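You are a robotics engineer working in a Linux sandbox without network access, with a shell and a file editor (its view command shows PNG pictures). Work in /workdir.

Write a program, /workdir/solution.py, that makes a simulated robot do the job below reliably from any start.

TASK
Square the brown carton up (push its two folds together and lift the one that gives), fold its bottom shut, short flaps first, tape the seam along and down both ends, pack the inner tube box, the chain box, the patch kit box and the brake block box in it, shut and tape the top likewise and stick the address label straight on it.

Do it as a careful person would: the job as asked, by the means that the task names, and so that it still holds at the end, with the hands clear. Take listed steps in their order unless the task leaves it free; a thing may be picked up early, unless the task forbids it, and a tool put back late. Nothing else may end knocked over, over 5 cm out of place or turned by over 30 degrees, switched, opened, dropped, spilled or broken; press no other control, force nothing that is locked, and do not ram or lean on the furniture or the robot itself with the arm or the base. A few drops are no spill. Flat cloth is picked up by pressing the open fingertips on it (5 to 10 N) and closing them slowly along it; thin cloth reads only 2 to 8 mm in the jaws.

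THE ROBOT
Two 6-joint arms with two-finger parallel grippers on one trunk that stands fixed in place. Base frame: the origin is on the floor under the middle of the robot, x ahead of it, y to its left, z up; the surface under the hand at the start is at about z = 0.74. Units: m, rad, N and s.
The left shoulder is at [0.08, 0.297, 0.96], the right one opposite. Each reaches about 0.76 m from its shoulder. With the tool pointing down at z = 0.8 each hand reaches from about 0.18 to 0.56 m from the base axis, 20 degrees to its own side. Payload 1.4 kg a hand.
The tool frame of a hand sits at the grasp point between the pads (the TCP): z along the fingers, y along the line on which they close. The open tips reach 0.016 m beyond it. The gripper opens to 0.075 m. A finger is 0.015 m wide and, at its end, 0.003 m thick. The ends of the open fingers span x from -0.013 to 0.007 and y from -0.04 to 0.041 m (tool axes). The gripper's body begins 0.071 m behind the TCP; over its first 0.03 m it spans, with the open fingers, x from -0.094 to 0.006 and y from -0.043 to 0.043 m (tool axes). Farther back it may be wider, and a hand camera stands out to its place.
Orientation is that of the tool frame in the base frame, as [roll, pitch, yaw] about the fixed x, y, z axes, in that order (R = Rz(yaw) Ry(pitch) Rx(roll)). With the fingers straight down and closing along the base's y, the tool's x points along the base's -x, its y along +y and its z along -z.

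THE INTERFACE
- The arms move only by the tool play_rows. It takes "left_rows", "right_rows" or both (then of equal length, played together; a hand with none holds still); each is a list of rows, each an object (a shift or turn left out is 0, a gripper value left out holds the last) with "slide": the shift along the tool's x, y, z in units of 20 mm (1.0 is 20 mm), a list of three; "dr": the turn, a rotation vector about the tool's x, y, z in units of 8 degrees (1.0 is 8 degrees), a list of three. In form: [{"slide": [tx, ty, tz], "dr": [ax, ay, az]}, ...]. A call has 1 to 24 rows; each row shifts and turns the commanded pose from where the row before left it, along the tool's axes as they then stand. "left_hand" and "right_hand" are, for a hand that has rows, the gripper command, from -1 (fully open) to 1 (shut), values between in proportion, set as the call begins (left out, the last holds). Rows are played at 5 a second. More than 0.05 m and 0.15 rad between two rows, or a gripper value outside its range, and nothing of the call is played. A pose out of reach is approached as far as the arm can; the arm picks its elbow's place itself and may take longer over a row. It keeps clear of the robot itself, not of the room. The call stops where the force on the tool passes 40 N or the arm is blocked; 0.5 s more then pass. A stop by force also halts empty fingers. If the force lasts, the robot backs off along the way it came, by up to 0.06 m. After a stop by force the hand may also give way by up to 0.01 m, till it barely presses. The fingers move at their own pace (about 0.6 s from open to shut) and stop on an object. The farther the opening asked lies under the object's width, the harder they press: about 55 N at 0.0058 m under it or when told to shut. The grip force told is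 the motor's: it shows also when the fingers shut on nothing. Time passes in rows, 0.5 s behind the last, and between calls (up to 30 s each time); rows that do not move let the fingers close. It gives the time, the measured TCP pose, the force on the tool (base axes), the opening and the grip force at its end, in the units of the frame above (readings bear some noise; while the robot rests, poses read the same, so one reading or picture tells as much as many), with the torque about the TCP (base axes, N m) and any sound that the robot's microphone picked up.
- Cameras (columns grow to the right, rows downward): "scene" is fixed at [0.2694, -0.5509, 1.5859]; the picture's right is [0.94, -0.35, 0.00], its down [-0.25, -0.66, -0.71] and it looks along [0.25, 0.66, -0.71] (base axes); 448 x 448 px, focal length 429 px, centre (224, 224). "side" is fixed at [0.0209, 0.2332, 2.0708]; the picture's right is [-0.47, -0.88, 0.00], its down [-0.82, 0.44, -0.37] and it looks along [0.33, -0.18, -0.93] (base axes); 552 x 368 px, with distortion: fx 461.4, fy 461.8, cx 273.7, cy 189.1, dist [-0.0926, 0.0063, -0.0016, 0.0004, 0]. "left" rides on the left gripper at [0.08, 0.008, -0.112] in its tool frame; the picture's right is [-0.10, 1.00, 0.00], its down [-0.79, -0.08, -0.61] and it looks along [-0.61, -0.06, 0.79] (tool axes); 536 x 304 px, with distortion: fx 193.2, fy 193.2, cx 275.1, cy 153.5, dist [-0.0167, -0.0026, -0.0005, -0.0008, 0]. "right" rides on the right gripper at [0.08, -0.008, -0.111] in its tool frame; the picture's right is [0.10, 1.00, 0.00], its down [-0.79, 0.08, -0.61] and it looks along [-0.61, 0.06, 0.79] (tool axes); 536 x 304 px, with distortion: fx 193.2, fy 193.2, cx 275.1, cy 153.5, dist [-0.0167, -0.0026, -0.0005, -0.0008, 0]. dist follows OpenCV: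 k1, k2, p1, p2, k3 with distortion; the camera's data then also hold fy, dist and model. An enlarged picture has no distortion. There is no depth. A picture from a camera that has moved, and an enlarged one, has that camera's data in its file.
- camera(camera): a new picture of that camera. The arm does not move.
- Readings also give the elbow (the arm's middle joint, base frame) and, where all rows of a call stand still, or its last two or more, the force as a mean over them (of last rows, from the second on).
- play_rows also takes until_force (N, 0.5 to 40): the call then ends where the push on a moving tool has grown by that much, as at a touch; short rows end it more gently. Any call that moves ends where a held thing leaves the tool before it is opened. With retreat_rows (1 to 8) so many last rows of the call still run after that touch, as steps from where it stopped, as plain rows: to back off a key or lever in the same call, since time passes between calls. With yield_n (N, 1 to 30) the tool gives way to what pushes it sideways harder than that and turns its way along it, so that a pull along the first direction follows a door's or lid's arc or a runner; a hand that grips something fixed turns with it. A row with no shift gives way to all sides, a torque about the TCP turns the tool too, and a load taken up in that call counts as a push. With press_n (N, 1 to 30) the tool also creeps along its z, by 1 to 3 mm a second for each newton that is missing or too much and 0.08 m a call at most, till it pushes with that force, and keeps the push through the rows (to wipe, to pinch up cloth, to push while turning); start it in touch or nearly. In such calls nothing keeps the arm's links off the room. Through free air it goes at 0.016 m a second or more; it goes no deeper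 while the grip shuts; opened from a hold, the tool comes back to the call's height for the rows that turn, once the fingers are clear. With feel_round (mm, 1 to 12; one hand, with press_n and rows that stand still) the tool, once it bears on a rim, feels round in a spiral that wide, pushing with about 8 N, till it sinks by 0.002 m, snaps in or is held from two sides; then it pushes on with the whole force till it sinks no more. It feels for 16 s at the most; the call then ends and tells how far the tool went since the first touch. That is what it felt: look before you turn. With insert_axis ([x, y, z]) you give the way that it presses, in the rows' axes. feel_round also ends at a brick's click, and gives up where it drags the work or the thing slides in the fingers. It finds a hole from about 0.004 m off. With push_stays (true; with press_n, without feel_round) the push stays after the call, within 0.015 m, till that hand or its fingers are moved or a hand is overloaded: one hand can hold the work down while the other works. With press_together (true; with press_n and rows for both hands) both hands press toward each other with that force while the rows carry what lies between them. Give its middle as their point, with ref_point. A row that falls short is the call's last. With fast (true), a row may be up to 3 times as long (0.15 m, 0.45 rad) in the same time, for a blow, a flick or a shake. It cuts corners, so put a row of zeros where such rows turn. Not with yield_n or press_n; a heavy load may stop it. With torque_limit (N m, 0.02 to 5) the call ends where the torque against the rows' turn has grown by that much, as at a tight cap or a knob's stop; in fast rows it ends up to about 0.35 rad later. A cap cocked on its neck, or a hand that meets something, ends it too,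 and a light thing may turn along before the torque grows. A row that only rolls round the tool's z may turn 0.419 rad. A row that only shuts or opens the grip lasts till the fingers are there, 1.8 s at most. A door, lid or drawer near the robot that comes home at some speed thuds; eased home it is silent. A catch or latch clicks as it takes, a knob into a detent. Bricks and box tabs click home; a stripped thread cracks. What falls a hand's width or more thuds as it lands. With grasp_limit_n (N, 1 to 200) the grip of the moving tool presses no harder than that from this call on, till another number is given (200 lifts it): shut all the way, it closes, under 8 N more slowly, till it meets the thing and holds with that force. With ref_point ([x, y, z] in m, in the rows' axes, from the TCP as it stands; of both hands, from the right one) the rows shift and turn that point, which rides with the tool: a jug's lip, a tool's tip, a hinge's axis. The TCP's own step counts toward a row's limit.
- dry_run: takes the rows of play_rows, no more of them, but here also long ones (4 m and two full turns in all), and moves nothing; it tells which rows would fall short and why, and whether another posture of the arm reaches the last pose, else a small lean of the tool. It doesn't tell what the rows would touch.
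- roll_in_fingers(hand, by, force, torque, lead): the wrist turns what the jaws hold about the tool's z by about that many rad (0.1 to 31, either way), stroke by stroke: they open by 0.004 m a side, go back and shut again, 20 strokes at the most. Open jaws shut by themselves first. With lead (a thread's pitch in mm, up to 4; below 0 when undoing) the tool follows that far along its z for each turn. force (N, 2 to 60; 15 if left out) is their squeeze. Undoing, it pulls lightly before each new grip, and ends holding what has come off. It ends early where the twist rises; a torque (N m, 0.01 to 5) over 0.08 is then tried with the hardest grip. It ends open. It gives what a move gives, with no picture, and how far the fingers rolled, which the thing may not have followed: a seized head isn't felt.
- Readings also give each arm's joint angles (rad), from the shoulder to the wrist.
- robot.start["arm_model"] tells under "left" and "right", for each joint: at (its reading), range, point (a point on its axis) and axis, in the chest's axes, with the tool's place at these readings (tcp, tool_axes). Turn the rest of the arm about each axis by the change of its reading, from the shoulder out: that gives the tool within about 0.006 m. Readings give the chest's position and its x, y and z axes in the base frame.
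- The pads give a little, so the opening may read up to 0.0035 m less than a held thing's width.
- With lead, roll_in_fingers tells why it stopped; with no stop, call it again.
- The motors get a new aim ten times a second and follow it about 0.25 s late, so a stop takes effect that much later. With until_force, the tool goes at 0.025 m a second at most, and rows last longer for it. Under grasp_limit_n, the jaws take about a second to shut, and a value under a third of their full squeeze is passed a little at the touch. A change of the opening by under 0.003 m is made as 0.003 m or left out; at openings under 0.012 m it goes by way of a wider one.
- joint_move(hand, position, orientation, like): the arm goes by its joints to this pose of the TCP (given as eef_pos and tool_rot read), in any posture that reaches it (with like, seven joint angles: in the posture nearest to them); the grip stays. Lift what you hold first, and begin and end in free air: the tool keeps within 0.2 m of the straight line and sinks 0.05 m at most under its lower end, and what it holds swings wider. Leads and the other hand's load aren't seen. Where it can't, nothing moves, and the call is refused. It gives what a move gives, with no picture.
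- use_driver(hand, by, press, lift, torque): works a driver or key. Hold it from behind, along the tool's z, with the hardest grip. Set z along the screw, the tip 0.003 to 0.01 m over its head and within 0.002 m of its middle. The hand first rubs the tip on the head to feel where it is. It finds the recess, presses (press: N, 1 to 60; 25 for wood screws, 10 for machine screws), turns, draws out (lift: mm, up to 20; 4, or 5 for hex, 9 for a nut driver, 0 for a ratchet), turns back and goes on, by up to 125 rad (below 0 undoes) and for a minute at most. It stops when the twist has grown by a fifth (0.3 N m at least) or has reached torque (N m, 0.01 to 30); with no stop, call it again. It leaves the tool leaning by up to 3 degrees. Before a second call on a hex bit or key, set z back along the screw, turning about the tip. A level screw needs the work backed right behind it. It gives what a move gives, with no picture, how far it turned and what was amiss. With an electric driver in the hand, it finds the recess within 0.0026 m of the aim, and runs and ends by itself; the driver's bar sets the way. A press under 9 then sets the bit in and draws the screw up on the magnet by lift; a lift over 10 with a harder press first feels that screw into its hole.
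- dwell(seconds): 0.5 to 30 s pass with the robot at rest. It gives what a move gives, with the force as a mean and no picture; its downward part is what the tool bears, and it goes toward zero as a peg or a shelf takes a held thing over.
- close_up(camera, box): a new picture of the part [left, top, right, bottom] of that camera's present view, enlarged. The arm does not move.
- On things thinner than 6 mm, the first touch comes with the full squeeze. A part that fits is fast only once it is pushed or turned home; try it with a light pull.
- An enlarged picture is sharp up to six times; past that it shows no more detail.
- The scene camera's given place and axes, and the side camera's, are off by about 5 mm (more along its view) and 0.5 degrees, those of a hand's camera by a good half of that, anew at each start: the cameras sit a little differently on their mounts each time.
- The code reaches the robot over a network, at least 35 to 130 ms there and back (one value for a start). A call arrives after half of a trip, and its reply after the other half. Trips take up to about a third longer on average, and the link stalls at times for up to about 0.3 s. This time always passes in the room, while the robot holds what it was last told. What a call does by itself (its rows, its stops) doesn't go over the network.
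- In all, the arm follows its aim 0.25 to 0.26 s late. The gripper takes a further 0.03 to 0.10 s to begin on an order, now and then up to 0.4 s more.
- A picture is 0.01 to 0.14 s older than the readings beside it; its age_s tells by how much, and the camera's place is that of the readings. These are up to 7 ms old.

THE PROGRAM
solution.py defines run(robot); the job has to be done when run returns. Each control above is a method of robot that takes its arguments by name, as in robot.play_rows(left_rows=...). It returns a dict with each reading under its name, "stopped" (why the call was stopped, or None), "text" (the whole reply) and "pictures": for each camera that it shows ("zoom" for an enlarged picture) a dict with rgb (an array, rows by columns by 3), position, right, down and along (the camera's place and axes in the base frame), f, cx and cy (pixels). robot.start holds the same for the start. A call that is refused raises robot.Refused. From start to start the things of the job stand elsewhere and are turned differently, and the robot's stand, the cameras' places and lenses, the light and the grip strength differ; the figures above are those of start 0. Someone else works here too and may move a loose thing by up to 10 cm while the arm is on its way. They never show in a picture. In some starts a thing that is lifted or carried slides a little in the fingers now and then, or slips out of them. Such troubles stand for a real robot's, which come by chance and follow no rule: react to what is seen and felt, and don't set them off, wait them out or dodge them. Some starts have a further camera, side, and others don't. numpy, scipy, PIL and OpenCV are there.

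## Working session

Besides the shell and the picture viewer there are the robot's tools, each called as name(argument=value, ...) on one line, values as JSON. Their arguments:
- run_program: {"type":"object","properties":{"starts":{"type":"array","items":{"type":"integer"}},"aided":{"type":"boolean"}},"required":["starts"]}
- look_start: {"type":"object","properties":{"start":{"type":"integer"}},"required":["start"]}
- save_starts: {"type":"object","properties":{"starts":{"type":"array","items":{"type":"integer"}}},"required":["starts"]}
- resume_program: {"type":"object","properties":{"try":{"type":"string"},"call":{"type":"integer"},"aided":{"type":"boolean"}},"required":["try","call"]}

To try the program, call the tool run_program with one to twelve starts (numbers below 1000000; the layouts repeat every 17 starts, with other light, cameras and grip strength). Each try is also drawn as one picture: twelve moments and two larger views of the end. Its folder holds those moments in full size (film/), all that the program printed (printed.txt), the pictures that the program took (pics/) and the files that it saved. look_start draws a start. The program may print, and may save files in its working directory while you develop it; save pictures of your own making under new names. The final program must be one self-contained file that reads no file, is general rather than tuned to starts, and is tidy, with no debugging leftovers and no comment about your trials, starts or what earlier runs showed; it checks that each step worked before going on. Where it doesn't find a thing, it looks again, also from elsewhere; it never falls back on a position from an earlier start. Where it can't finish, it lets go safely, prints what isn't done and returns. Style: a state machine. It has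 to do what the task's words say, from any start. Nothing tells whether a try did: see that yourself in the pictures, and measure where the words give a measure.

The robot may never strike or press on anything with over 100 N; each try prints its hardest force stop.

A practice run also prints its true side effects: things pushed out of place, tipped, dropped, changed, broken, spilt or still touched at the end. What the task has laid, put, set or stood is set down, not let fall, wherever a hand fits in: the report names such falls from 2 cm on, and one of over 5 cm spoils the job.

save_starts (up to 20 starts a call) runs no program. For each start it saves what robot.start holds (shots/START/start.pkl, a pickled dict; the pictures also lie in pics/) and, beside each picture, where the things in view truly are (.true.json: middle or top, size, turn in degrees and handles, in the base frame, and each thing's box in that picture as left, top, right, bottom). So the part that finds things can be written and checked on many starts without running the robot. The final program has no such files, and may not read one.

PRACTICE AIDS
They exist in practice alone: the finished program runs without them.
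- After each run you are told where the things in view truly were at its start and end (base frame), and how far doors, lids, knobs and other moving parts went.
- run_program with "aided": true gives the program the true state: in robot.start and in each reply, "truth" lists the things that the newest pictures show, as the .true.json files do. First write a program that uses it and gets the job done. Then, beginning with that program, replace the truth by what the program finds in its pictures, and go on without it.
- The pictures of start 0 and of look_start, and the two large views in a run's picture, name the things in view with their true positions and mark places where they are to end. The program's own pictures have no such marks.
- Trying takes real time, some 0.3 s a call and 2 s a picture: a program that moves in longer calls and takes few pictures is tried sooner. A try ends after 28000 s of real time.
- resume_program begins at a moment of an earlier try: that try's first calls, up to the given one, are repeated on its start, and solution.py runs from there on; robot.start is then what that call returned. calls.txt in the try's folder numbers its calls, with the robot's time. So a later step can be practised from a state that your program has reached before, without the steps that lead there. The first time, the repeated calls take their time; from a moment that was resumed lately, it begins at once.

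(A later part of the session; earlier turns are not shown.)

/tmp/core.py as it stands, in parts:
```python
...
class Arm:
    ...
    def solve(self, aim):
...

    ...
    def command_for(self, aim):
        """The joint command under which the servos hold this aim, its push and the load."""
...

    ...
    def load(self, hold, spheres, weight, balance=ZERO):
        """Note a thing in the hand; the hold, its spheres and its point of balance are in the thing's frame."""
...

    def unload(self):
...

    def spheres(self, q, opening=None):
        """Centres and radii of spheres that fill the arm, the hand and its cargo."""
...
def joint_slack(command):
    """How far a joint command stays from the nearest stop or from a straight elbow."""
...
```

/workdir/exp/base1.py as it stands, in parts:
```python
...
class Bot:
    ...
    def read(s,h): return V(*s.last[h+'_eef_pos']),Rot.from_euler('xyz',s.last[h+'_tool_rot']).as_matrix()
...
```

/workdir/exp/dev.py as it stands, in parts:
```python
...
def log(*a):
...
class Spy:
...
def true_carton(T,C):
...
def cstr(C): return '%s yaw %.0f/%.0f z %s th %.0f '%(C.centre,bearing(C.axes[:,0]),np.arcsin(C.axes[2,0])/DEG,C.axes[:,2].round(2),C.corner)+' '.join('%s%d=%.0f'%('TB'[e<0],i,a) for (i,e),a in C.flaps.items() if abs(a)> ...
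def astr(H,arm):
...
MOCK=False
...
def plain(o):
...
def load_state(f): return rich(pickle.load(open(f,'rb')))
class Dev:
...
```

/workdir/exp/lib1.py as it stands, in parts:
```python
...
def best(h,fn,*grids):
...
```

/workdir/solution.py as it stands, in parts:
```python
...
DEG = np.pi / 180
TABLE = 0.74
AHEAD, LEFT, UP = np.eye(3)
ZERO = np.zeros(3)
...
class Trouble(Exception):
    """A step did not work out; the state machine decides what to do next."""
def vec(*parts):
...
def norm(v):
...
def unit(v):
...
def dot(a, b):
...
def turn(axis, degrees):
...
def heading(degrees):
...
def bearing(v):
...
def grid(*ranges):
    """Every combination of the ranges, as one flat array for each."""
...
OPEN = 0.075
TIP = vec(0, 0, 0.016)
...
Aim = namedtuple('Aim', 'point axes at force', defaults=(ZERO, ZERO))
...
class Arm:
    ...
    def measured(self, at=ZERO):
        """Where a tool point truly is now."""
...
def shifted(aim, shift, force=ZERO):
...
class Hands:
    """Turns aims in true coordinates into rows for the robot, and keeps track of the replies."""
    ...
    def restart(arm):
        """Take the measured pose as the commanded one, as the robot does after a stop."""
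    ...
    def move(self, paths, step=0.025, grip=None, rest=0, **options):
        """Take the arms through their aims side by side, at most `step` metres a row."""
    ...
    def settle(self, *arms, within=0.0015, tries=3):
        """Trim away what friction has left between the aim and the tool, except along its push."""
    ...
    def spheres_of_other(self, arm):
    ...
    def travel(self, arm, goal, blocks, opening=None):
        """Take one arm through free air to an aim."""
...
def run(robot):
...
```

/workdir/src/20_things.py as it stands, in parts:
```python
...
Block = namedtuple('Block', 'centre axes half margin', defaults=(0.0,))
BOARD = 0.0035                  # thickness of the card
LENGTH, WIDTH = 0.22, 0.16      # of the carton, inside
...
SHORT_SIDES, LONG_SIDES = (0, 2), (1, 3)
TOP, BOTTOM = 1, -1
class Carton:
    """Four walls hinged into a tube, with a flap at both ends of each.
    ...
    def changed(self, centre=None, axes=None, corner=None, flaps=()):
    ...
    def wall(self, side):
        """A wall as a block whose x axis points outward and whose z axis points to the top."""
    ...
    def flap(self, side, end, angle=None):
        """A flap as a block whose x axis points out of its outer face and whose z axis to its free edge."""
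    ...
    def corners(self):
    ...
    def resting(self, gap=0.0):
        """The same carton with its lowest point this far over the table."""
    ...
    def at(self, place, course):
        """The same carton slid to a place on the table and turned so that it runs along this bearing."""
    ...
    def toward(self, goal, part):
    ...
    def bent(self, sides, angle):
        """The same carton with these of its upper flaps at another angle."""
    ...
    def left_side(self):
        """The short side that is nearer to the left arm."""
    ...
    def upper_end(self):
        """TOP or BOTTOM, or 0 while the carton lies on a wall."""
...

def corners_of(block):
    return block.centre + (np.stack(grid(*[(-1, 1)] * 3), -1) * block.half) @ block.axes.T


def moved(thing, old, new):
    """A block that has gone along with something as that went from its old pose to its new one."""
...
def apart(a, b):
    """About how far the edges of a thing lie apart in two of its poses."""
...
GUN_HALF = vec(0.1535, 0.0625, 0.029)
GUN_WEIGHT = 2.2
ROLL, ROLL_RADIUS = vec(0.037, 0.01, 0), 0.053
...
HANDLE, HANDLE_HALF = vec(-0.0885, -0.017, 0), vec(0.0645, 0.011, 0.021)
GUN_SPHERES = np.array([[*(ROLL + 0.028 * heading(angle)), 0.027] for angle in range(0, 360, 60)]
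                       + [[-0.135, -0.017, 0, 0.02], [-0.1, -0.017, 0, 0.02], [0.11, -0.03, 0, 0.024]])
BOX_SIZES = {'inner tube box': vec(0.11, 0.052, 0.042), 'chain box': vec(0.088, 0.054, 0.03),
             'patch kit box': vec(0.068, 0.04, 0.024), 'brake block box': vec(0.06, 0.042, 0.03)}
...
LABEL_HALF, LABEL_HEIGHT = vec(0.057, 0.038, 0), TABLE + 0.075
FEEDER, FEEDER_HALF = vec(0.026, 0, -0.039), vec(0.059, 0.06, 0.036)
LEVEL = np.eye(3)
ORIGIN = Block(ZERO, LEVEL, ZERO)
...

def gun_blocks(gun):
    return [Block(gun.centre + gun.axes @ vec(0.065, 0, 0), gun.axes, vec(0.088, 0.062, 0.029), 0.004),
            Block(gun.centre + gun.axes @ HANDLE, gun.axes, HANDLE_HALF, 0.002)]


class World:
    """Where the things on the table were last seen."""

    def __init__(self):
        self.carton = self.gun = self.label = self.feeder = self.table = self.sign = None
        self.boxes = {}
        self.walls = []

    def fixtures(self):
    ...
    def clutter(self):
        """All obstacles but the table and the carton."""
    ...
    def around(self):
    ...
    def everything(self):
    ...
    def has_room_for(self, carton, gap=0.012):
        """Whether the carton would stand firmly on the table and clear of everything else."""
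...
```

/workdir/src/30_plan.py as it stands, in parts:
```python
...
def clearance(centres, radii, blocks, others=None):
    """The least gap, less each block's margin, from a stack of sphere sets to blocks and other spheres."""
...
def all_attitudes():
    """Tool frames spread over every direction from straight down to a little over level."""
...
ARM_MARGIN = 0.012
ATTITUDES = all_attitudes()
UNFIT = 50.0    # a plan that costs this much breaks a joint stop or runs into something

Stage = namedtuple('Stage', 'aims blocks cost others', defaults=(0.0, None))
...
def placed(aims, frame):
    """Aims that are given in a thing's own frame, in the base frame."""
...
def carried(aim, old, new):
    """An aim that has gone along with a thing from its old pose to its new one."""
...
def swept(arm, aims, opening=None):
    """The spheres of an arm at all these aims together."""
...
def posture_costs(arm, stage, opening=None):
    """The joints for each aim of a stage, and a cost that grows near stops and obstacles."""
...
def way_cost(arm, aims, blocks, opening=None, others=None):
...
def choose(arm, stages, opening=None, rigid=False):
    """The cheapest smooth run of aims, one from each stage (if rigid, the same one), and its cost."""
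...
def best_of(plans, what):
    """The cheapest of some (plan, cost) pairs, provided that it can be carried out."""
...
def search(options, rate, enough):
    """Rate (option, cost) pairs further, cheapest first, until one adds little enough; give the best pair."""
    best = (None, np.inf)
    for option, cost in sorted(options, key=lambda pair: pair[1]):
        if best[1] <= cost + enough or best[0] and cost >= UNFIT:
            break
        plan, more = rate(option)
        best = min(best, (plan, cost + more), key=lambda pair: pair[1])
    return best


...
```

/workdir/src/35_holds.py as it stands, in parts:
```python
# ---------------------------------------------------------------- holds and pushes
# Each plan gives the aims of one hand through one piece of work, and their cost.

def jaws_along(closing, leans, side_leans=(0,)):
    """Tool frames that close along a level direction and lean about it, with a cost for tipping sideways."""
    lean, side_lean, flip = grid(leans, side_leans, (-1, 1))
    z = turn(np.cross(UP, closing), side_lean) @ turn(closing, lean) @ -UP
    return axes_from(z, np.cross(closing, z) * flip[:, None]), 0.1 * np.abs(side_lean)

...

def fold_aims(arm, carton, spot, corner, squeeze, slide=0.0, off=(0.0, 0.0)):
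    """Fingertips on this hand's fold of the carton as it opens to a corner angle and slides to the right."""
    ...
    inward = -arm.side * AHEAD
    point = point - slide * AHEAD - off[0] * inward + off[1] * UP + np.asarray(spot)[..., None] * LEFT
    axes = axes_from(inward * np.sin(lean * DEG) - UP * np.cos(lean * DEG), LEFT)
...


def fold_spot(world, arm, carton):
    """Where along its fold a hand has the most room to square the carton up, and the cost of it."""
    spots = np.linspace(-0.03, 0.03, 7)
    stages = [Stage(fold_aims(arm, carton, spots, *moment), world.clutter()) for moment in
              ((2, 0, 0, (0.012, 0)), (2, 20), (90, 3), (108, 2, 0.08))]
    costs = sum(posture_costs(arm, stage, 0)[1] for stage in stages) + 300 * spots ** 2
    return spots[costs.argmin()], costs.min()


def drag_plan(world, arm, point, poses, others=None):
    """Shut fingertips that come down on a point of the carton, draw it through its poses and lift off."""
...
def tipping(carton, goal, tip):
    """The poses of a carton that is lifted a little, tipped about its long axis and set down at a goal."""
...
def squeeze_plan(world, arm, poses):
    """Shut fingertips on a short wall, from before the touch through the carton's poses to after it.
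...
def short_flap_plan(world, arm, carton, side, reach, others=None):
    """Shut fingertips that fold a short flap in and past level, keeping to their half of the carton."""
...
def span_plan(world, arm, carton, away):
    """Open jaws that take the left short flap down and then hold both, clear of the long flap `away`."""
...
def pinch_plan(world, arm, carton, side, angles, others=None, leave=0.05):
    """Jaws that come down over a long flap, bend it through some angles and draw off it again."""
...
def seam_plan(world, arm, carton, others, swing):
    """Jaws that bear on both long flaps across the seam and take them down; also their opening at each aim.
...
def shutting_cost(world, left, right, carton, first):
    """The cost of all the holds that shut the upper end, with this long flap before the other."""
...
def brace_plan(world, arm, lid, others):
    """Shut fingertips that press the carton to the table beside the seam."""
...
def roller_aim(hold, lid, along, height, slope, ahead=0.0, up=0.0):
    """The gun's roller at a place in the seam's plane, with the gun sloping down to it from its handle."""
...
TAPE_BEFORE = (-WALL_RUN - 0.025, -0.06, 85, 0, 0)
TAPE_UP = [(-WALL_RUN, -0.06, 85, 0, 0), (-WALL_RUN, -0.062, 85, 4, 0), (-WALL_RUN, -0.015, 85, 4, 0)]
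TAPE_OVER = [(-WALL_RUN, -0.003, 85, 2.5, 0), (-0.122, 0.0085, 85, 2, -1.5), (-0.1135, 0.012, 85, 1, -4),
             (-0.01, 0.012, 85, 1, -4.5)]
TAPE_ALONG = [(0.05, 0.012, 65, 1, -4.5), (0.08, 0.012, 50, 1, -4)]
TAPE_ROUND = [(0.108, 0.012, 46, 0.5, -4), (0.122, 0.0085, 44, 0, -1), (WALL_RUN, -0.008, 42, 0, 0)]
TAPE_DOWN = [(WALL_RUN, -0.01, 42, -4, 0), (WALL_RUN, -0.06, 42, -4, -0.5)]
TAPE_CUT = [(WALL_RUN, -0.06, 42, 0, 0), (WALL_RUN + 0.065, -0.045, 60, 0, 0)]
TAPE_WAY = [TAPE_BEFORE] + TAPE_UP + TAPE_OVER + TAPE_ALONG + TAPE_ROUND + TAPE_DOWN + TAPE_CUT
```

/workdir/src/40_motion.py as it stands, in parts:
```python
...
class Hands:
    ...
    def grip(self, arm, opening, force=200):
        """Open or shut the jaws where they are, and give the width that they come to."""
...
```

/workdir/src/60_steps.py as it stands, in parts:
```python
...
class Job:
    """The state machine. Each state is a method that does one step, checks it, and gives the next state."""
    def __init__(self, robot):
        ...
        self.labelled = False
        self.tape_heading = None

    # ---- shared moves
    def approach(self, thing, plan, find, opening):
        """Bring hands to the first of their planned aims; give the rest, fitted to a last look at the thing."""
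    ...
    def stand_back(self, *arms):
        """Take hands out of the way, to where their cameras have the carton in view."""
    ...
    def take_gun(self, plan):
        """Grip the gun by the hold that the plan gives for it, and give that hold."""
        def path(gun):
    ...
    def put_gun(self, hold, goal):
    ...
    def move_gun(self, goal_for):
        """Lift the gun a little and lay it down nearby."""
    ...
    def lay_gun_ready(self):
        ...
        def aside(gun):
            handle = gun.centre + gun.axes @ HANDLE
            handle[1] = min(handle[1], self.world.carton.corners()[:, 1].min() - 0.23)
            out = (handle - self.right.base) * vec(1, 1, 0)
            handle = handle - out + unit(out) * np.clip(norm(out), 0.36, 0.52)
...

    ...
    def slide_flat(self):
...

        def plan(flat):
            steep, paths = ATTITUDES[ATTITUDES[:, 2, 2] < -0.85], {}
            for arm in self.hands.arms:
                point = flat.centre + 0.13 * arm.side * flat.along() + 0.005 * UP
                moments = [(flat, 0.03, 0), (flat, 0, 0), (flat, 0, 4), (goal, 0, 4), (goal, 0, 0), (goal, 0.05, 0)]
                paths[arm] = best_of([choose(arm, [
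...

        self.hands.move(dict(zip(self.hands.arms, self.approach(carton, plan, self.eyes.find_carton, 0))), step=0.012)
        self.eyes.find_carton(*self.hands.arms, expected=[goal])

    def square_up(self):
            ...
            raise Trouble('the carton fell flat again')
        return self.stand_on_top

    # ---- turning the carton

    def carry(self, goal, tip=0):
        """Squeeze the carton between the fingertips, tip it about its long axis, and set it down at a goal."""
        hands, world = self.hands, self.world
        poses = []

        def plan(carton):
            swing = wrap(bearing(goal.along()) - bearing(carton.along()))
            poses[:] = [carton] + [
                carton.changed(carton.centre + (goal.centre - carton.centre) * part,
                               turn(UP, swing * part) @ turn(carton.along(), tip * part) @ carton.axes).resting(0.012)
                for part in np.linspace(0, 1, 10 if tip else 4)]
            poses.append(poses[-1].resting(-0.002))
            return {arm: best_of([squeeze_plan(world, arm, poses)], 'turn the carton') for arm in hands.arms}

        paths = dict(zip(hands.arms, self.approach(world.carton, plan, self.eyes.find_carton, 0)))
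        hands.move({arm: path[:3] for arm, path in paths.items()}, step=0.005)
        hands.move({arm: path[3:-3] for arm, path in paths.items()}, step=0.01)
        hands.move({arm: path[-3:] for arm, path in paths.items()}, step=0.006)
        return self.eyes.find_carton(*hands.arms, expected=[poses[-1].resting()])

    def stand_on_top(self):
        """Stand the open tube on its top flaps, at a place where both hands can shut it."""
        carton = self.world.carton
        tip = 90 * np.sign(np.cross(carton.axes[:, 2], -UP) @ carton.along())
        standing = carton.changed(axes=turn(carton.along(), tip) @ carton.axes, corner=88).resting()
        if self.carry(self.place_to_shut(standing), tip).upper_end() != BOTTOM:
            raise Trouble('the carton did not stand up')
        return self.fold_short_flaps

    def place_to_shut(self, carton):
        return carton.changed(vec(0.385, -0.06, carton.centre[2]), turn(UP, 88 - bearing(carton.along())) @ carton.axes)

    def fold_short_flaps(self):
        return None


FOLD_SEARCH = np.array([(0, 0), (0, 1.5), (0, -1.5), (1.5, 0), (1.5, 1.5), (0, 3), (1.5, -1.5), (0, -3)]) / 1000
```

```bash
cd /workdir && cat >> src/35_holds.py <<'EOF'


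def with_gun(arm, hold):
    loaded = copy(arm)
    loaded.load(hold, GUN_SPHERES, GUN_WEIGHT, ROLL)
    loaded.opening = 0.02
    return loaded


def taping_plan(world, left, right, carton):
    """The pose to swing a shut carton into, and the hold on the gun, such that the left hand can brace it."""
    pivot, blocks, options = carton.centre + SEAM_SPOT * carton.along(), world.around(), []
    for ahead, aside, course in zip(*grid((-0.06, -0.03, 0, 0.03), (-0.06, -0.03, 0, 0.03), (126, 132, 138, 144))):
        pose = carton.bent(range(4), 90).at(pivot + vec(ahead, aside, 0) - SEAM_SPOT * heading(course), course)
        if world.has_room_for(pose):
            for hold in (gun_hold(lean, True) for lean in (-10, 5, 20)):
                way = [roller_aim(hold, pose.lid(), *moment) for moment in TAPE_WAY]
                cost = way_cost(with_gun(right, hold), way, blocks)
                options.append(((pose, hold, way), cost + 20 * np.hypot(ahead + 0.02, aside) + 0.05 * abs(course - 138)))

    def braced(option):
        pose, hold, way = option
        return (pose, hold), brace_plan(world, left, pose.lid(), swept(with_gun(right, hold), way[-9::2]))[1]

    return search(options, braced, 2.5)


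def slots_for(half, packed):
    """Places for the middle of a box, in the frame of the carton's floor: on that, or else on a larger box."""
    room = LENGTH / 2 - half[0] - 0.008
    along, across = grid(np.linspace(-room, room, 9), (-0.038, -0.032, 0.032, 0.038))
    slots = [np.c_[along, across, 0 * along + half[2]]]
    slots += [box.centre + (box.half + half) * UP + np.outer(np.linspace(-1, 1, 5), (box.half - half) * AHEAD)
              for box in packed if np.all(box.half[:2] > half[:2] + 0.003)]
    slots = np.vstack(slots)
    for box in packed:
        reach = np.abs(box.axes) @ box.half + half + vec(0.005, 0.005, -0.002)
        slots = slots[np.any(np.abs(slots - box.centre) > reach, 1)]
    return slots


def pack_plan(world, arm, box, packed):
    """The hold on a box, in its own frame, and its pose in the frame of the carton's floor."""
    slots, floor = slots_for(box.half, packed), world.carton.floor()
    axes, cost = jaws_along(LEFT, np.arange(-35, 36, 5), (-12, -6, 0, 6, 12))
    slot, attitude, about = grid(np.arange(len(slots)), np.arange(len(axes)), (0, 180))
    holds = Aim((box.half[2] - 0.017) * UP, turn(UP, about) @ axes[attitude], TIP)
    inside = holds._replace(point=slots[slot] + holds.point, axes=axes[attitude])
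    beside = [block for block in world.everything() if block.centre is not box.centre]
    within = world.carton.blocks() + [moved(other, ORIGIN, floor) for other in packed]
    stages = [Stage(placed(holds, box), beside, cost[attitude] + 20 * slots[slot, 2])]
    stages += [Stage(placed(shifted(inside, above * UP), floor), within) for above in (0, 0.05, 0.1)]
    aims, cost = choose(arm, stages, 2 * box.half[1] + 0.008, rigid=True)
    hold, laid = carried(aims[0], box, ORIGIN), carried(aims[1], floor, ORIGIN)
    axes = laid.axes @ hold.axes.T
    return (hold, box._replace(centre=laid.point - axes @ hold.point, axes=axes)), cost
EOF
python3 - <<'EOF'
def sub(f,a,b,n=1):
    s=open(f).read(); assert a in s,(f,a); open(f,'w').write(s.replace(a,b,n))
sub('/workdir/src/35_holds.py','''and their cost.

''','''and their cost.

FIRST_BEND, SECOND_BEND = 65, 68    # how far the long flaps are bent by the jaws, degrees
SEAM_SPOT = 0.07                    # where the left hand holds the seam, from its middle


''')
sub('/workdir/src/30_plan.py','''ATTITUDES = all_attitudes()
''','''ATTITUDES = all_attitudes()
STEEP = ATTITUDES[ATTITUDES[:, 2, 2] < -0.85]
''')
sub('/workdir/src/30_plan.py','''    for option, cost in sorted(options, key=lambda pair: pair[1]):
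''','''    for option, cost in sorted(options, key=lambda pair: pair[1])[:30]:
''')
sub('/workdir/src/20_things.py','''

def corners_of(''','''
    def floor(self):
        """The inside of the shut bottom of the upright carton, with x along the seam."""
        return Block(vec(*self.centre[:2], TABLE + 2 * BOARD), self.lid().axes, vec(LENGTH / 2, WIDTH / 2, 0))


def corners_of(''')
f='/workdir/src/60_steps.py'
s=open(f).read()
a=s.index('        def plan(flat):\n            steep'); b=s.index('        self.hands.move(dict(zip(self.hands.arms, self.approach(carton')
s=s[:a]+'''        def plan(flat):
            return {arm: best_of([drag_plan(world, arm, flat.centre + 0.13 * arm.side * flat.along() + 0.005 * UP,
                                            [flat, goal])], 'slide the carton') for arm in self.hands.arms}

'''+s[b:]
a=s.index('        return self.stand_on_top')
s=s[:a]+'''        return self.stand_on_top

    # ---- turning the carton

    def carry(self, goal, tip=0):
        """Squeeze the carton between the fingertips, tip it about its long axis, and set it down at a goal."""
        hands, world = self.hands, self.world

        def plan(carton):
            return {arm: best_of([squeeze_plan(world, arm, tipping(carton, goal, tip))], 'turn the carton')
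                    for arm in hands.arms}

        paths = dict(zip(hands.arms, self.approach(world.carton, plan, self.eyes.find_carton, 0)))
        hands.move({arm: path[:3] for arm, path in paths.items()}, step=0.005)
        hands.move({arm: path[3:-3] for arm, path in paths.items()}, step=0.01)
        hands.move({arm: path[-3:] for arm, path in paths.items()}, step=0.006)
        return self.eyes.find_carton(*hands.arms, expected=[tipping(world.carton, goal, tip)[-1].resting()])

    def places(self, carton):
        """Poses on the table that have room for this carton, each with a cost for lying far from the best."""
        poses = [carton.at(vec(x, y), course) for x, y, course in
                 zip(*grid(np.arange(0.28, 0.5, 0.025), np.arange(-0.145, 0, 0.025), (80, 88, 96)))]
        return [(pose, 40 * norm(pose.centre[:2] - (0.38, -0.07)) + 0.1 * abs(pose.course() - 88))
                for pose in poses if self.world.has_room_for(pose, 0.02)]

    def stand_up(self, end):
        """Stand the lying carton with this end up, at a place where it can be shut and taped."""
        world, arms, carton = self.world, self.hands.arms, self.world.carton
        tip = 90 * np.sign(np.cross(end * carton.axes[:, 2], UP) @ carton.along())

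        def rate(pose):
            cost = min(shutting_cost(world, *arms, pose, first) for first in LONG_SIDES) / 2
            cost += taping_plan(world, *arms, pose)[1] if cost < UNFIT / 2 else UNFIT
            return pose, cost + (cost < UNFIT and sum(squeeze_plan(world, arm, tipping(carton, pose, tip))[1] for arm in arms))

        standing = carton.changed(axes=turn(carton.along(), tip) @ carton.axes, corner=88).resting()
        if self.carry(best_of([search(self.places(standing), rate, 15)], 'shut the carton'), tip).upper_end() != end:
            raise Trouble('the carton did not stand up')

    def stand_on_top(self):
        self.stand_up(BOTTOM)
        return self.fold_short_flaps

    def turn_over(self):
        """Swing the carton back, lay it on a wall and stand it on its taped bottom."""
        world = self.world

        def best_carry(tips):
            carton = world.carton
            options = [((pose, tip), cost) for tip in tips for pose, cost in
                       self.places(carton.changed(axes=turn(carton.along(), tip) @ carton.axes).resting())]
            return best_of([search(options, lambda option: (option, sum(
                squeeze_plan(world, arm, tipping(carton, *option))[1] for arm in self.hands.arms)), 4)], 'turn the carton')

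        self.carry(*best_carry([0]))
        if self.carry(*best_carry([90, -90])).upper_end():
            raise Trouble('the carton did not lie down')
        self.stand_up(TOP)
        return self.pack

    # ---- shutting an end

    def fold_short_flaps(self):
        """Fold both short flaps in at once, then let the left jaws hold both down."""
        hands, world, left, right = self.hands, self.world, self.left, self.right
        side, end = world.carton.left_side(), world.carton.upper_end()
        self.first = min(LONG_SIDES, key=lambda first: shutting_cost(world, left, right, world.carton, first))

        def plan(carton):
            spanning = swept(left, span_plan(world, left, carton, self.first)[0][-1:], OPEN)
            return {left: best_of([short_flap_plan(world, left, carton, side, 0.062)], 'fold a flap'),
                    right: best_of([short_flap_plan(world, right, carton, 2 - side, 0.052, spanning)], 'fold a flap')}

        left_way, right_way = self.approach(world.carton, plan, self.eyes.find_carton, 0)
        hands.move({left: left_way, right: right_way}, step=0.008)
        hands.move({left: left_way[-3:3:-1]})
        carton = self.eyes.find_carton(left, right, expected=[world.carton.bent([side], 60).bent([2 - side], 102)])
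        span = best_of([span_plan(world, left, carton, self.first)], 'hold the short flaps')
        hands.travel(left, span[0], world.everything(), OPEN)
        hands.settle(left)
        hands.move({left: span}, step=0.008)
        hands.move({right: shifted(right.aim, 0.03 * UP - 0.07 * right.aim.axes[:, 2])})
        carton = self.eyes.find_carton(left, right, expected=[carton.bent(SHORT_SIDES, 95)])
        if min(carton.flaps[k, end] for k in SHORT_SIDES) < 80:
            raise Trouble('a short flap sprang up')
        return self.fold_long_flaps

    def pinch(self, arm, side, angles, leave):
        """Take a long flap between the jaws; give the aims that bend it and draw off it."""
        def plan(carton):
            return {arm: best_of([pinch_plan(self.world, arm, carton, side, angles, self.hands.spheres_of_other(arm),
                                             leave)], 'bend a flap')}

        way, = self.approach(self.world.carton, plan, self.eyes.find_carton, 0.034)
        self.hands.move({arm: way[:2]}, step=0.012)
        if self.hands.grip(arm, 0) < 0.0012:
            raise Trouble('the jaws missed a flap')
        return way[2:]

    def fold_long_flaps(self):
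        """Bend the long flaps in, the first over the held short ones, and press both down across the seam."""
        hands, world, left, right = self.hands, self.world, self.left, self.right
        first, second, end = self.first, 4 - self.first, world.carton.upper_end()
        hands.move({right: self.pinch(right, first, np.linspace(world.carton.flaps[first, end], 55, 5), 0)}, step=0.008)
        hands.move({left: shifted(left.aim, 0.1 * UP + 0.01 * world.carton.wall(second).axes[:, 0])})
        hands.move({right: carried(right.aim, *(world.carton.flap(first, end, angle) for angle in (55, FIRST_BEND)))},
                   step=0.008)
        carton = self.eyes.find_carton(left, expected=[world.carton.bent([first], FIRST_BEND).bent(SHORT_SIDES, 88)])
        way = self.pinch(left, second, [*np.linspace(carton.flaps[second, end], SECOND_BEND, 6), 38], 0.05)
        hands.move({left: way[:-1]}, step=0.008)
        hands.grip(left, 0.025)
        hands.move({left: way[-1]})
        carton = self.eyes.find_carton(left, expected=[world.carton.bent([second], 31)])
        self.taping = best_of([taping_plan(world, left, right, carton)], 'tape the seam')
        way, openings = best_of([seam_plan(world, left, carton, hands.spheres_of_other(left),
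                                           self.taping[0].course() - carton.course())], 'hold the seam')
        hands.travel(left, way[0], world.everything(), OPEN)
        hands.settle(left)
        for i, (aim, opening) in enumerate(zip(way[1:], openings[1:])):
            if i == 4:
                hands.grip(right, 0.022)
                edge = LENGTH / 2 + (right.aim.point - carton.centre) @ carton.along()
                hands.move({right: shifted(right.aim, -(edge + 0.055) * carton.along())}, step=0.01)
            hands.move({left: aim}, step=0.008, grip={left: opening})
        carton = self.eyes.find_carton(left, right, expected=[carton.bent(range(4), 90)])
        if min(carton.flaps[k, end] for k in LONG_SIDES) < 82:
            raise Trouble('the long flaps did not go down')
        return self.swing

    def swing(self):
        """Swing the shut carton round under the left hand, to where the gun can run over it."""
        hands, world, left, right = self.hands, self.world, self.left, self.right
        carton, goal = world.carton, self.taping[0]
        poses = [carton.toward(goal, part) for part in np.linspace(0, 1, 6)]
        holding = [carried(left.aim, carton, pose) for pose in poses]
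        lid = carton.lid()
        way = best_of([drag_plan(world, right, lid.centre + lid.axes @ vec(-0.085, across, 0), poses,
                                 hands.spheres_of_other(right)) for across in (-0.03, 0.03)], 'swing the carton')
        hands.travel(right, way[0], world.everything(), 0)
        hands.settle(right)
        hands.move({right: way[1:3]}, step=0.006)
        hands.move({right: way[2:-2], left: holding}, step=0.008)
        hands.move({right: way[-2:]}, step=0.012)
        self.eyes.find_carton(left, right, expected=poses[:2:-1])
        return self.tape

    def tape(self):
        """Roll the tape up one end wall, along the seam and down the other end wall, and tear it off."""
        hands, world, left, right = self.hands, self.world, self.left, self.right
        ready = world.gun
        hold = self.take_gun(lambda gun: self.taping[1])
        hands.move({right: shifted(right.aim, 0.08 * UP)}, step=0.015)

        def roll(*moments):
            return [roller_aim(hold, world.carton.lid(), *moment) for moment in moments]

        hands.travel(right, *roll(TAPE_BEFORE), world.everything())
        hands.settle(right)
        self.eyes.find_carton(left, right)
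        hands.move({right: roll(TAPE_BEFORE, *TAPE_UP)}, step=0.006)
        hands.move({right: roll(*TAPE_OVER)}, step=0.008)
        hands.move({left: [shifted(left.aim, ZERO), shifted(left.aim, 0.03 * UP)]}, step=0.01)
        self.eyes.find_carton(left, right)
        brace = best_of([brace_plan(world, left, world.carton.lid(), swept(right, roll(*TAPE_WAY[-9::2])))],
                        'brace the carton')
        hands.travel(left, brace[0], world.everything(), 0)
        hands.settle(left)
        hands.move({left: [shifted(brace[1], ZERO), brace[1]]}, step=0.006)
        self.eyes.find_carton(left, right)
        for part in (TAPE_ALONG, TAPE_ROUND, TAPE_DOWN, TAPE_CUT):
            hands.move({right: roll(*part)}, step=0.007)
            self.eyes.find_carton(left, right)
        self.taped.add(world.carton.upper_end())
        hands.move({left: [shifted(brace[1], ZERO), brace[0]]}, step=0.01)
        hands.travel(right, shifted(placed(hold, ready), 0.08 * UP), world.everything())
        self.put_gun(hold, ready)
        return self.return_gun if TOP in self.taped else self.turn_over

    def return_gun(self):
        self.move_gun(lambda gun: self.gun_home)
        return self.stick_label

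    # ---- packing

    def pack(self):
        """Lay the next box in the carton."""
        hands, world, arm = self.hands, self.world, self.left
        name = next(name for name in BOX_SIZES if name not in self.packed)
        slot = []

        def plan(box):
            hold, slot[:] = best_of([pack_plan(world, arm, box, list(self.packed.values()))], f'pack the {name}')
            return {arm: [shifted(placed(hold, box), 0.05 * UP), placed(hold, box)]}

        self.stand_back(self.right)
        way, = self.approach(world.boxes[name], plan, lambda *arms: self.eyes.find_box(name, *arms), OPEN)
        hands.move({arm: way}, step=0.012)
        hands.settle(arm)
        box, slot = world.boxes[name], Block(*slot)
        if abs(hands.grip(arm, 0, BOX_GRIP) - 2 * box.half[1]) > 0.006:
            raise Trouble(f'the jaws missed the {name}')
        hold = carried(arm.measured(TIP), world.boxes.pop(name), ORIGIN)
        hold = hold._replace(point=hold.point * vec(1, 0, 1))
        arm.load(hold, np.c_[corners_of(ORIGIN._replace(half=box.half - 0.008)), np.full(8, 0.012)], BOX_WEIGHTS[name])
        hands.move({arm: shifted(arm.aim, 0.05 * UP)}, step=0.015)
        hands.travel(arm, shifted(placed(placed(hold, slot), world.carton.floor()),
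                                  (0.2 + box.half[2] - slot.centre[2]) * UP), world.everything())
        hands.settle(arm)
        laid = placed(placed(hold, slot), self.eyes.find_carton(arm, self.right).floor())
        hands.move({arm: [shifted(laid, (arm.aim.point - laid.point) * UP), shifted(laid, 0.015 * UP)]}, step=0.015)
        hands.settle(arm)
        arm.unload()
        hands.move({arm: shifted(laid, ZERO, -UP)}, step=0.005)
        hands.grip(arm, 2 * box.half[1] + 0.009)
        hands.move({arm: shifted(laid, (TABLE + 0.21 - laid.point[2]) * UP)}, step=0.015)
        self.packed[name] = slot
        self.eyes.find_box(name, arm)
        del world.boxes[name]
        return self.pack if len(self.packed) < len(BOX_SIZES) else self.fold_short_flaps

    def stick_label(self):
        return None


FOLD_SEARCH = np.array([(0, 0), (0, 1.5), (0, -1.5), (1.5, 0), (1.5, 1.5), (0, 3), (1.5, -1.5), (0, -3)]) / 1000
BOX_GRIP = 15
BOX_WEIGHTS = dict(zip(BOX_SIZES, (1.3, 2.5, 0.3, 0.5)))
'''
s=s.replace("        self.tape_heading = None\n","        self.first = None           # the long flap that is to be folded first\n        self.taping = None          # the carton's pose and the hold on the gun for taping\n")
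open(f,'w').write(s)
EOF
cat > exp/aid.py <<'EOF'


# ---- dev: eyes from the truth, start 14
CAM = vec(.08, .008, -.112)
class Eyes:
    def __init__(s,hands,world): s.hands,s.world=hands,world
    def survey(s):
        H,W=s.hands,s.world; T=H.robot.truth
        CAL={'right':(vec(-.6,-.1,-.1,-1.2,2.1,-1.2)*DEG,vec(-.002,-.002,0)),'left':(vec(.6,.1,-.2,2.9,-1.3,-1.4)*DEG,vec(.014,.004,0))}
        for a in H.arms: a.offset,a.shift=CAL[a.name]; H.restart(a)
        W.carton=Carton(vec(.4,-.12,.746),np.array([[0,0,1.],[1,0,0],[0,1,0]]),2); s.find_carton()
        W.gun=Block(vec(.448,-.433,.769),turn(UP,5),GUN_HALF)
        for n,(c,y) in zip(BOX_SIZES,(((.32,.155),2),((.298,.248),59),((.45,.15),-93),((.423,.265),-76))): W.boxes[n]=Block(vec(*c,TABLE+BOX_SIZES[n][2]/2),turn(UP,y),BOX_SIZES[n]/2)
        W.label=Block(vec(.575,.19,.815),LEVEL,LABEL_HALF); W.feeder=moved(Block(FEEDER,LEVEL,FEEDER_HALF,.004),ORIGIN,W.label)
        W.table=Block(vec(.235+.325,-.13,.74),LEVEL,vec(.325,.6,0))
        W.sign=Block(vec(.66+.14,-.12,.88),turn(LEFT,45),vec(.01,.23,.2),.01); W.walls=[Block(vec(.4,.57,1),LEVEL,vec(1,.1,1),.03)]
        s.cams={k:{a:b for a,b in v.items()} for k,v in H.robot.start['pictures'].items()}
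    def view(s,arm,X,direction,dist):
        cam=vec(.08,.008*arm.side,-.112); al=unit(vec(-.61,-.06*arm.side,.79)); B=s.world.everything()
        offs=np.array([unit(al+k*vec(-.79,0,-.61)+j*LEFT) for k in(-.3,0) for j in(-.4,0,.4)]); i,j=grid(np.arange(len(ATTITUDES)),np.arange(len(offs)))
        A=ATTITUDES[i]; v=dot(A,offs[j][:,None,:]); ok=v@unit(direction)>.7
        P=best_of([choose(arm,[Stage(Aim(X,A[ok],cam+dist*offs[j][ok]),[b._replace(margin=b.margin+.015) for b in B],8*(1-v[ok]@unit(direction)),s.hands.spheres_of_other(arm))],None,True)],'look')
        s.hands.travel(arm,P[0],B)
    def find_carton(s,*arms,expected=()):
        W=s.world; e=expected[0] if len(expected) else W.carton
        W.carton=e if MOCK else true_carton(s.hands.robot.now,e)
        if not MOCK:
            log('#%d'%s.hands.robot.n,sys._getframe(1).f_code.co_name,cstr(W.carton),'off %.0f'%(1e3*apart(e,W.carton)))
            for a in s.hands.arms:
                if a.aim.force.any() or len(a.cargo): log('      ',astr(s.hands,a))
        return W.carton
    def thing(s,name,old):
        t=s.hands.robot.now.get(name)
        if MOCK or not t: return old
        log('#%d'%s.hands.robot.n,name,t['centre'],t['yaw'],t['tilt'],'exp',old.centre,round(bearing(old.axes[:,0])))
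        return old._replace(centre=vec(*t['centre']),axes=turn(UP,t['yaw']))
    def find_gun(s,*arms): s.world.gun=s.thing('red tape gun',s.world.gun); return s.world.gun
    def find_box(s,name,*arms): b=s.world.boxes[name]=s.thing(name,s.world.boxes.get(name,ORIGIN)); return b
    def zoom(s,c,X,size):
        if not MOCK: s.robot=s.hands.robot; Dev.zoom(s,c,X,size); del s.robot
EOF
cat > exp/drive.py <<'EOF'


import sys
def save_job(J,state):
    if MOCK: return
    r=J.hands.robot; J.hands.robot=None
    d=dict(n=r.n,truth=r.truth,state=state,H=J.hands,W=J.world,E={k:v for k,v in J.eyes.__dict__.items() if k not in('hands','world')},J={k:v for k,v in J.__dict__.items() if k not in('hands','left','right','world','eyes')})
    pickle.dump(plain(d),open('state%d.pkl'%r.n,'wb')); J.hands.robot=r
def make_job(robot,path=None):
    if not path:
        J=Job(Spy(robot)); J.eyes.survey(); return J,'lay_gun_ready'
    d=load_state(path); J=Job.__new__(Job); J.__dict__.update(d['J']); J.hands,J.world=d['H'],d['W']; J.left,J.right=J.hands.arms
    J.hands.robot=r=Spy(robot,d['n']); r.truth={**d['truth'],**r.truth}
    J.eyes=Eyes.__new__(Eyes); J.eyes.__dict__.update(d['E'],hands=J.hands,world=J.world)
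    return J,d['state']
def drive(robot,path=None,until=None,count=99,state=None):
    J,st=make_job(robot,path); state=getattr(J,state or st)
    if MOCK:
        Hands.width=lambda H,a:{'take_gun':.022,'pinch':.0026}.get(sys._getframe(2).f_code.co_name) or 2*getattr(sys._getframe(2).f_locals.get('box'),'half',ZERO)[1]
    while state and count:
        log('=== #%d %s t=%.0f cpu=%.0f'%(J.hands.robot.n,state.__name__,J.hands.reply['time_s'],time.process_time()),cstr(J.world.carton) if MOCK else ''); count-=1; WHY.clear()
        try: state=state()
        except Trouble as e:
            log('TROUBLE',e,'#%d'%J.hands.robot.n,[f.name+':%d'%f.lineno for f in traceback.extract_tb(e.__traceback__)[1:]],*WHY[-3:],*[astr(J.hands,a) for a in J.hands.arms],sep='\n'); J.eyes.find_carton(); J.eyes.zoom('scene',J.world.carton.centre,.5); J.eyes.zoom('side',J.world.carton.centre,.5); break
        save_job(J,state and state.__name__)
        if state and state.__name__==until: break
    log('=== end #%d'%J.hands.robot.n)
    return J
EOF
cat > tools/job.sh <<'EOF'
#!/bin/bash
# tools/job.sh "python args of drive" [more files]
cd /workdir; A="$1"; shift; cat src/*.py exp/dev.py exp/why.py exp/aid.py exp/drive.py > solution.py; echo "def run(robot): drive(robot,$A)" >> solution.py; cat /dev/null "$@" >> solution.py; python3 -m py_compile solution.py
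EOF
chmod +x tools/job.sh; tools/job.sh "None"; time OMP_NUM_THREADS=1 python3 tools/mock.py 14
```

```text
=== #0 lay_gun_ready t=0 cpu=0 [ 0.4   -0.12   0.746] yaw 90/0 z [1. 0. 0.] th 2 
=== #14 square_up t=0 cpu=0 [ 0.4   -0.12   0.746] yaw 90/0 z [1. 0. 0.] th 2 
TROUBLE
no posture serves to reach the folds
#14
['square_up:1102', 'slide_flat:1088', 'best_of:522']
l [0.292 0.174 1.021] err [0 0 0] dq [-0.  0. -0. -0.  0. -0.] F [ 0.  0. -0.] w 0.0000
r [ 0.362 -0.542  0.855] err [-3 -1  3] dq [-0. -0.  0.  0. -0.  0.] F [-0.  0.  0.] w 0.0000
=== end #14
mock ok: 14 calls 55 rows ~21 s, cpu 0.7
real	0m1.150s
user	0m0.969s
sys	0m0.064s
```

```bash
cd /workdir && cat > exp/why.py <<'EOF'


_choose=choose; _way_cost=way_cost; WHY=[]
def explain(arm,stages,aims,opening,cost):
    o=[]
    for i,(s,a) in enumerate(zip(stages,aims)):
        q=arm.solve(a); c=arm.command_for(a); sp=arm.spheres(q,opening)
        if joint_slack(c)<.03: o.append('%d:joints%s'%(i,(c/DEG).round().astype(int)))
        for k,b in list(enumerate(s.blocks))+[('arm',None)]:
            g=clearance(sp[0][:,None],sp[1][:,None],[b] if b else [],None if b else s.others)
            if g.min()<0: o.append('%d:%s sph%d/%d %.0fmm'%(i,b.centre.round(2) if b else k,g.argmin(),len(g),1e3*g.min()))
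    WHY.append('%s %s %.0f of %d: %s'%(__import__('sys')._getframe(2).f_code.co_name,arm.name,cost,len(stages),'; '.join(o[:6])))
def choose(arm,stages,opening=None,rigid=False):
    aims,cost=_choose(arm,stages,opening,rigid)
    if cost>=UNFIT: explain(arm,stages,aims,opening,cost)
    return aims,cost
def way_cost(arm,aims,blocks,opening=None,others=None):
    cost=_way_cost(arm,aims,blocks,opening,others)
    if cost>=UNFIT and len(WHY)<3: explain(arm,[Stage(a,blocks,0,others) for a in aims],aims,opening,cost)
    return cost
EOF
python3 - <<'EOF'
def sub(f,a,b,n=1):
    s=open(f).read(); assert a in s,(f,a); open(f,'w').write(s.replace(a,b,n))
sub('/workdir/src/35_holds.py','''    spots = np.linspace(-0.03, 0.03, 7)
    stages = [Stage(fold_aims(arm, carton, spots, *moment), world.clutter()) for moment in
              ((2, 0, 0, (0.012, 0)), (2, 20), (90, 3), (108, 2, 0.08))]
    costs = sum(posture_costs(arm, stage, 0)[1] for stage in stages) + 300 * spots ** 2
    return spots[costs.argmin()], costs.min()
''','''    moments = (2, 0, 0, (0.012, 0)), (2, 20), (90, 3), (108, 2, 0.08)
    return min(((spot, way_cost(arm, [fold_aims(arm, carton, spot, *moment) for moment in moments], world.clutter(), 0)
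                 + 300 * spot ** 2) for spot in np.linspace(-0.03, 0.03, 5)), key=lambda pair: pair[1])
''')
sub('/workdir/src/35_holds.py','np.asarray(spot)[..., None] * LEFT','spot * LEFT')
EOF
sed -i 's/fold_aims/fold_aim/g' src/*.py; tools/job.sh "None"; time OMP_NUM_THREADS=1 python3 tools/mock.py 14; grep -n "tilt\|35\|52" exp/e14.py | head -20
```

```text
=== #0 lay_gun_ready t=0 cpu=0 [ 0.4   -0.12   0.746] yaw 90/0 z [1. 0. 0.] th 2 
=== #14 square_up t=0 cpu=0 [ 0.4   -0.12   0.746] yaw 90/0 z [1. 0. 0.] th 2 
TROUBLE
no posture serves to reach the folds
#14
['square_up:1100', 'slide_flat:1086', 'best_of:522']
<genexpr> left 91 of 4: 0:[0.45 0.15 0.75] sph3/45 -6mm; 1:[0.45 0.15 0.75] sph3/45 -6mm; 2:[0.45 0.15 0.75] sph3/45 -6mm
<genexpr> left 90 of 4: 0:[0.32 0.16 0.76] sph2/45 -3mm; 0:[0.45 0.15 0.75] sph4/45 -2mm; 1:[0.32 0.16 0.76] sph5/45 -3mm; 1:[0.45 0.15 0.75] sph4/45 -2mm; 2:[0.32 0.16 0.76] sph5/45 -3mm; 2:[0.45 0.15 0.75] sph4/45 -2mm
<genexpr> left 95 of 4: 0:[0.32 0.16 0.76] sph2/45 -18mm; 1:[0.32 0.16 0.76] sph5/45 -16mm; 2:[0.32 0.16 0.76] sph5/45 -16mm
l [0.292 0.174 1.021] err [0 0 0] dq [-0.  0. -0. -0.  0. -0.] F [ 0.  0. -0.] w 0.0000
r [ 0.362 -0.542  0.855] err [-3 -1  3] dq [-0. -0.  0.  0. -0.  0.] F [-0.  0.  0.] w 0.0000
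=== end #14
mock ok: 14 calls 55 rows ~21 s, cpu 0.8
7:        att=ATTITUDES[-ATTITUDES[:,:,2]@n>.35]
15:    angles=[-20,0,20,40,60,75,90,105,120,135]
real	0m1.163s
user	0m1.112s
sys	0m0.048s
```

```bash
cd /workdir && cat > tools/ed.py <<'EOF'
def sub(f,a,b,n=1):
    import glob
    f=glob.glob('/workdir/src/%s*'%f)[0] if f.isdigit() else '/workdir/'+f
    s=open(f).read(); assert a in s,(f,a); assert n!=1 or s.count(a)==1,('many',a); open(f,'w').write(s.replace(a,b))
def between(f,a,b,new):
    import glob
    f=glob.glob('/workdir/src/%s*'%f)[0] if f.isdigit() else '/workdir/'+f
    s=open(f).read(); i=s.index(a); j=s.index(b,i+1) if b else len(s); open(f,'w').write(s[:i]+new+s[j:])
EOF
cd tools; python3 - <<'EOF'
from ed import *
between('20','def gun_blocks','class World','''def gun_blocks(gun):
    parts = [Block(ROLL, turn(UP, angle), vec(0.05, 0.029, 0.029), 0.003) for angle in (0, 60, 120)]
    parts += [Block(vec(0.11, -0.028, 0), turn(UP, -30), vec(0.052, 0.018, 0.029), 0.003),
              Block(HANDLE, LEVEL, HANDLE_HALF, 0.002)]
    return [moved(part, ORIGIN, gun) for part in parts]


''')
sub('60','''            handle = gun.centre + gun.axes @ HANDLE
            handle[1] = min(handle[1], self.world.carton.corners()[:, 1].min() - 0.23)
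''','''            handle, roll = (gun.centre + gun.axes @ part for part in (HANDLE, ROLL))
            handle[1] = min(handle[1], max(roll[1] - 0.19, self.world.carton.corners()[:, 1].min() - 0.27))
''')
EOF
cd ..; tools/job.sh "None"; time OMP_NUM_THREADS=1 python3 tools/mock.py 14
```

```text
=== #0 lay_gun_ready t=0 cpu=0 [ 0.4   -0.12   0.746] yaw 90/0 z [1. 0. 0.] th 2 
=== #14 square_up t=0 cpu=0 [ 0.4   -0.12   0.746] yaw 90/0 z [1. 0. 0.] th 2 
TROUBLE
no posture serves to reach the folds
#14
['square_up:1102', 'slide_flat:1088', 'best_of:524']
<genexpr> left 91 of 4: 0:[0.45 0.15 0.75] sph3/45 -6mm; 1:[0.45 0.15 0.75] sph3/45 -6mm; 2:[0.45 0.15 0.75] sph3/45 -6mm
<genexpr> left 90 of 4: 0:[0.32 0.16 0.76] sph2/45 -3mm; 0:[0.45 0.15 0.75] sph4/45 -2mm; 1:[0.32 0.16 0.76] sph5/45 -3mm; 1:[0.45 0.15 0.75] sph4/45 -2mm; 2:[0.32 0.16 0.76] sph5/45 -3mm; 2:[0.45 0.15 0.75] sph4/45 -2mm
<genexpr> left 95 of 4: 0:[0.32 0.16 0.76] sph2/45 -18mm; 1:[0.32 0.16 0.76] sph5/45 -16mm; 2:[0.32 0.16 0.76] sph5/45 -16mm
l [0.292 0.174 1.021] err [0 0 0] dq [-0.  0. -0. -0.  0. -0.] F [ 0.  0. -0.] w 0.0000
r [ 0.362 -0.582  0.855] err [-3 -1  3] dq [-0. -0. -0.  0. -0. -0.] F [-0.  0.  0.] w 0.0000
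=== end #14
mock ok: 14 calls 55 rows ~21 s, cpu 1.9
real	0m2.224s
user	0m2.167s
sys	0m0.052s
```

```bash
cd /workdir && sed -i 's/ and len(WHY)<3: explain/ and (len(WHY)<3 or MOCK): explain/' exp/why.py && sed -i 's/\*WHY\[-3:\]/*(WHY[::max(1,len(WHY)\/\/12)] if MOCK else WHY[-3:])/' exp/drive.py; tools/job.sh "None"; OMP_NUM_THREADS=1 python3 tools/mock.py 14 | cut -c1-200
```

```text
=== #0 lay_gun_ready t=0 cpu=0 [ 0.4   -0.12   0.746] yaw 90/0 z [1. 0. 0.] th 2 
=== #14 square_up t=0 cpu=0 [ 0.4   -0.12   0.746] yaw 90/0 z [1. 0. 0.] th 2 
TROUBLE
no posture serves to reach the folds
#14
['square_up:1102', 'slide_flat:1088', 'best_of:524']
<genexpr> left 91 of 4: 0:[0.45 0.15 0.75] sph3/45 -6mm; 1:[0.45 0.15 0.75] sph3/45 -6mm; 2:[0.45 0.15 0.75] sph3/45 -6mm
<genexpr> left 94 of 4: 0:[0.32 0.16 0.76] sph5/45 -16mm; 1:[0.32 0.16 0.76] sph8/45 -10mm; 2:[0.32 0.16 0.76] sph8/45 -10mm
<genexpr> right 82 of 4: 0:[ 0.44 -0.48  0.77] sph20/45 -19mm; 0:[ 0.44 -0.48  0.77] sph19/45 -19mm; 0:[ 0.44 -0.48  0.77] sph19/45 -19mm; 0:[ 0.52 -0.46  0.77] sph22/45 -4mm; 1:[ 0.44 -0.48  0.77] sp
<genexpr> left 65 of 4: 0:[0.32 0.16 0.76] sph5/45 -3mm
<genexpr> right 82 of 4: 0:[ 0.44 -0.48  0.77] sph20/45 -19mm; 0:[ 0.44 -0.48  0.77] sph19/45 -19mm; 0:[ 0.44 -0.48  0.77] sph19/45 -19mm; 0:[ 0.52 -0.46  0.77] sph22/45 -4mm; 1:[ 0.44 -0.48  0.77] sp
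<genexpr> left 91 of 4: 0:[0.45 0.15 0.75] sph3/45 -6mm; 1:[0.45 0.15 0.75] sph3/45 -6mm; 2:[0.45 0.15 0.75] sph3/45 -6mm
<genexpr> right 78 of 4: 0:[ 0.44 -0.48  0.77] sph20/45 -6mm; 0:[ 0.44 -0.48  0.77] sph20/45 -6mm; 0:[ 0.44 -0.48  0.77] sph26/45 -2mm; 1:[ 0.44 -0.48  0.77] sph24/45 -3mm; 1:[ 0.44 -0.48  0.77] sph24
<genexpr> left 92 of 4: 0:[0.45 0.15 0.75] sph1/45 -11mm; 1:[0.45 0.15 0.75] sph2/45 -9mm; 2:[0.45 0.15 0.75] sph2/45 -9mm
<genexpr> left 95 of 4: 0:[0.6  0.19 0.78] sph23/45 -19mm; 1:[0.6  0.19 0.78] sph23/45 -14mm; 2:[0.6  0.19 0.78] sph23/45 -14mm
<genexpr> right 82 of 4: 0:[ 0.44 -0.48  0.77] sph19/45 -19mm; 0:[ 0.44 -0.48  0.77] sph19/45 -19mm; 0:[ 0.44 -0.48  0.77] sph19/45 -10mm; 0:[ 0.52 -0.46  0.77] sph20/45 -12mm; 1:[ 0.44 -0.48  0.77] s
<genexpr> left 108 of 4: 0:[0.6  0.19 0.78] sph23/45 -19mm; 0:[0.45 0.15 0.75] sph0/45 -13mm; 1:[0.6  0.19 0.78] sph23/45 -19mm; 1:[0.45 0.15 0.75] sph2/45 -9mm; 2:[0.6  0.19 0.78] sph23/45 -19mm; 2:[
<genexpr> right 64 of 4: 0:[ 0.52 -0.46  0.77] sph22/45 -3mm
<genexpr> right 162 of 4: 0:joints[-20  89  13  92  30 -24]; 0:[ 0.52 -0.46  0.77] sph20/45 -18mm; 1:joints[-17  89  14 100  47 -18]; 1:[ 0.52 -0.46  0.77] sph20/45 -9mm
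l [0.292 0.174 1.021] err [0 0 0] dq [-0.  0. -0. -0.  0. -0.] F [ 0.  0. -0.] w 0.0000
r [ 0.362 -0.582  0.855] err [-3 -1  3] dq [-0. -0. -0.  0. -0. -0.] F [-0.  0.  0.] w 0.0000
=== end #14
mock ok: 14 calls 55 rows ~21 s, cpu 3.5
```

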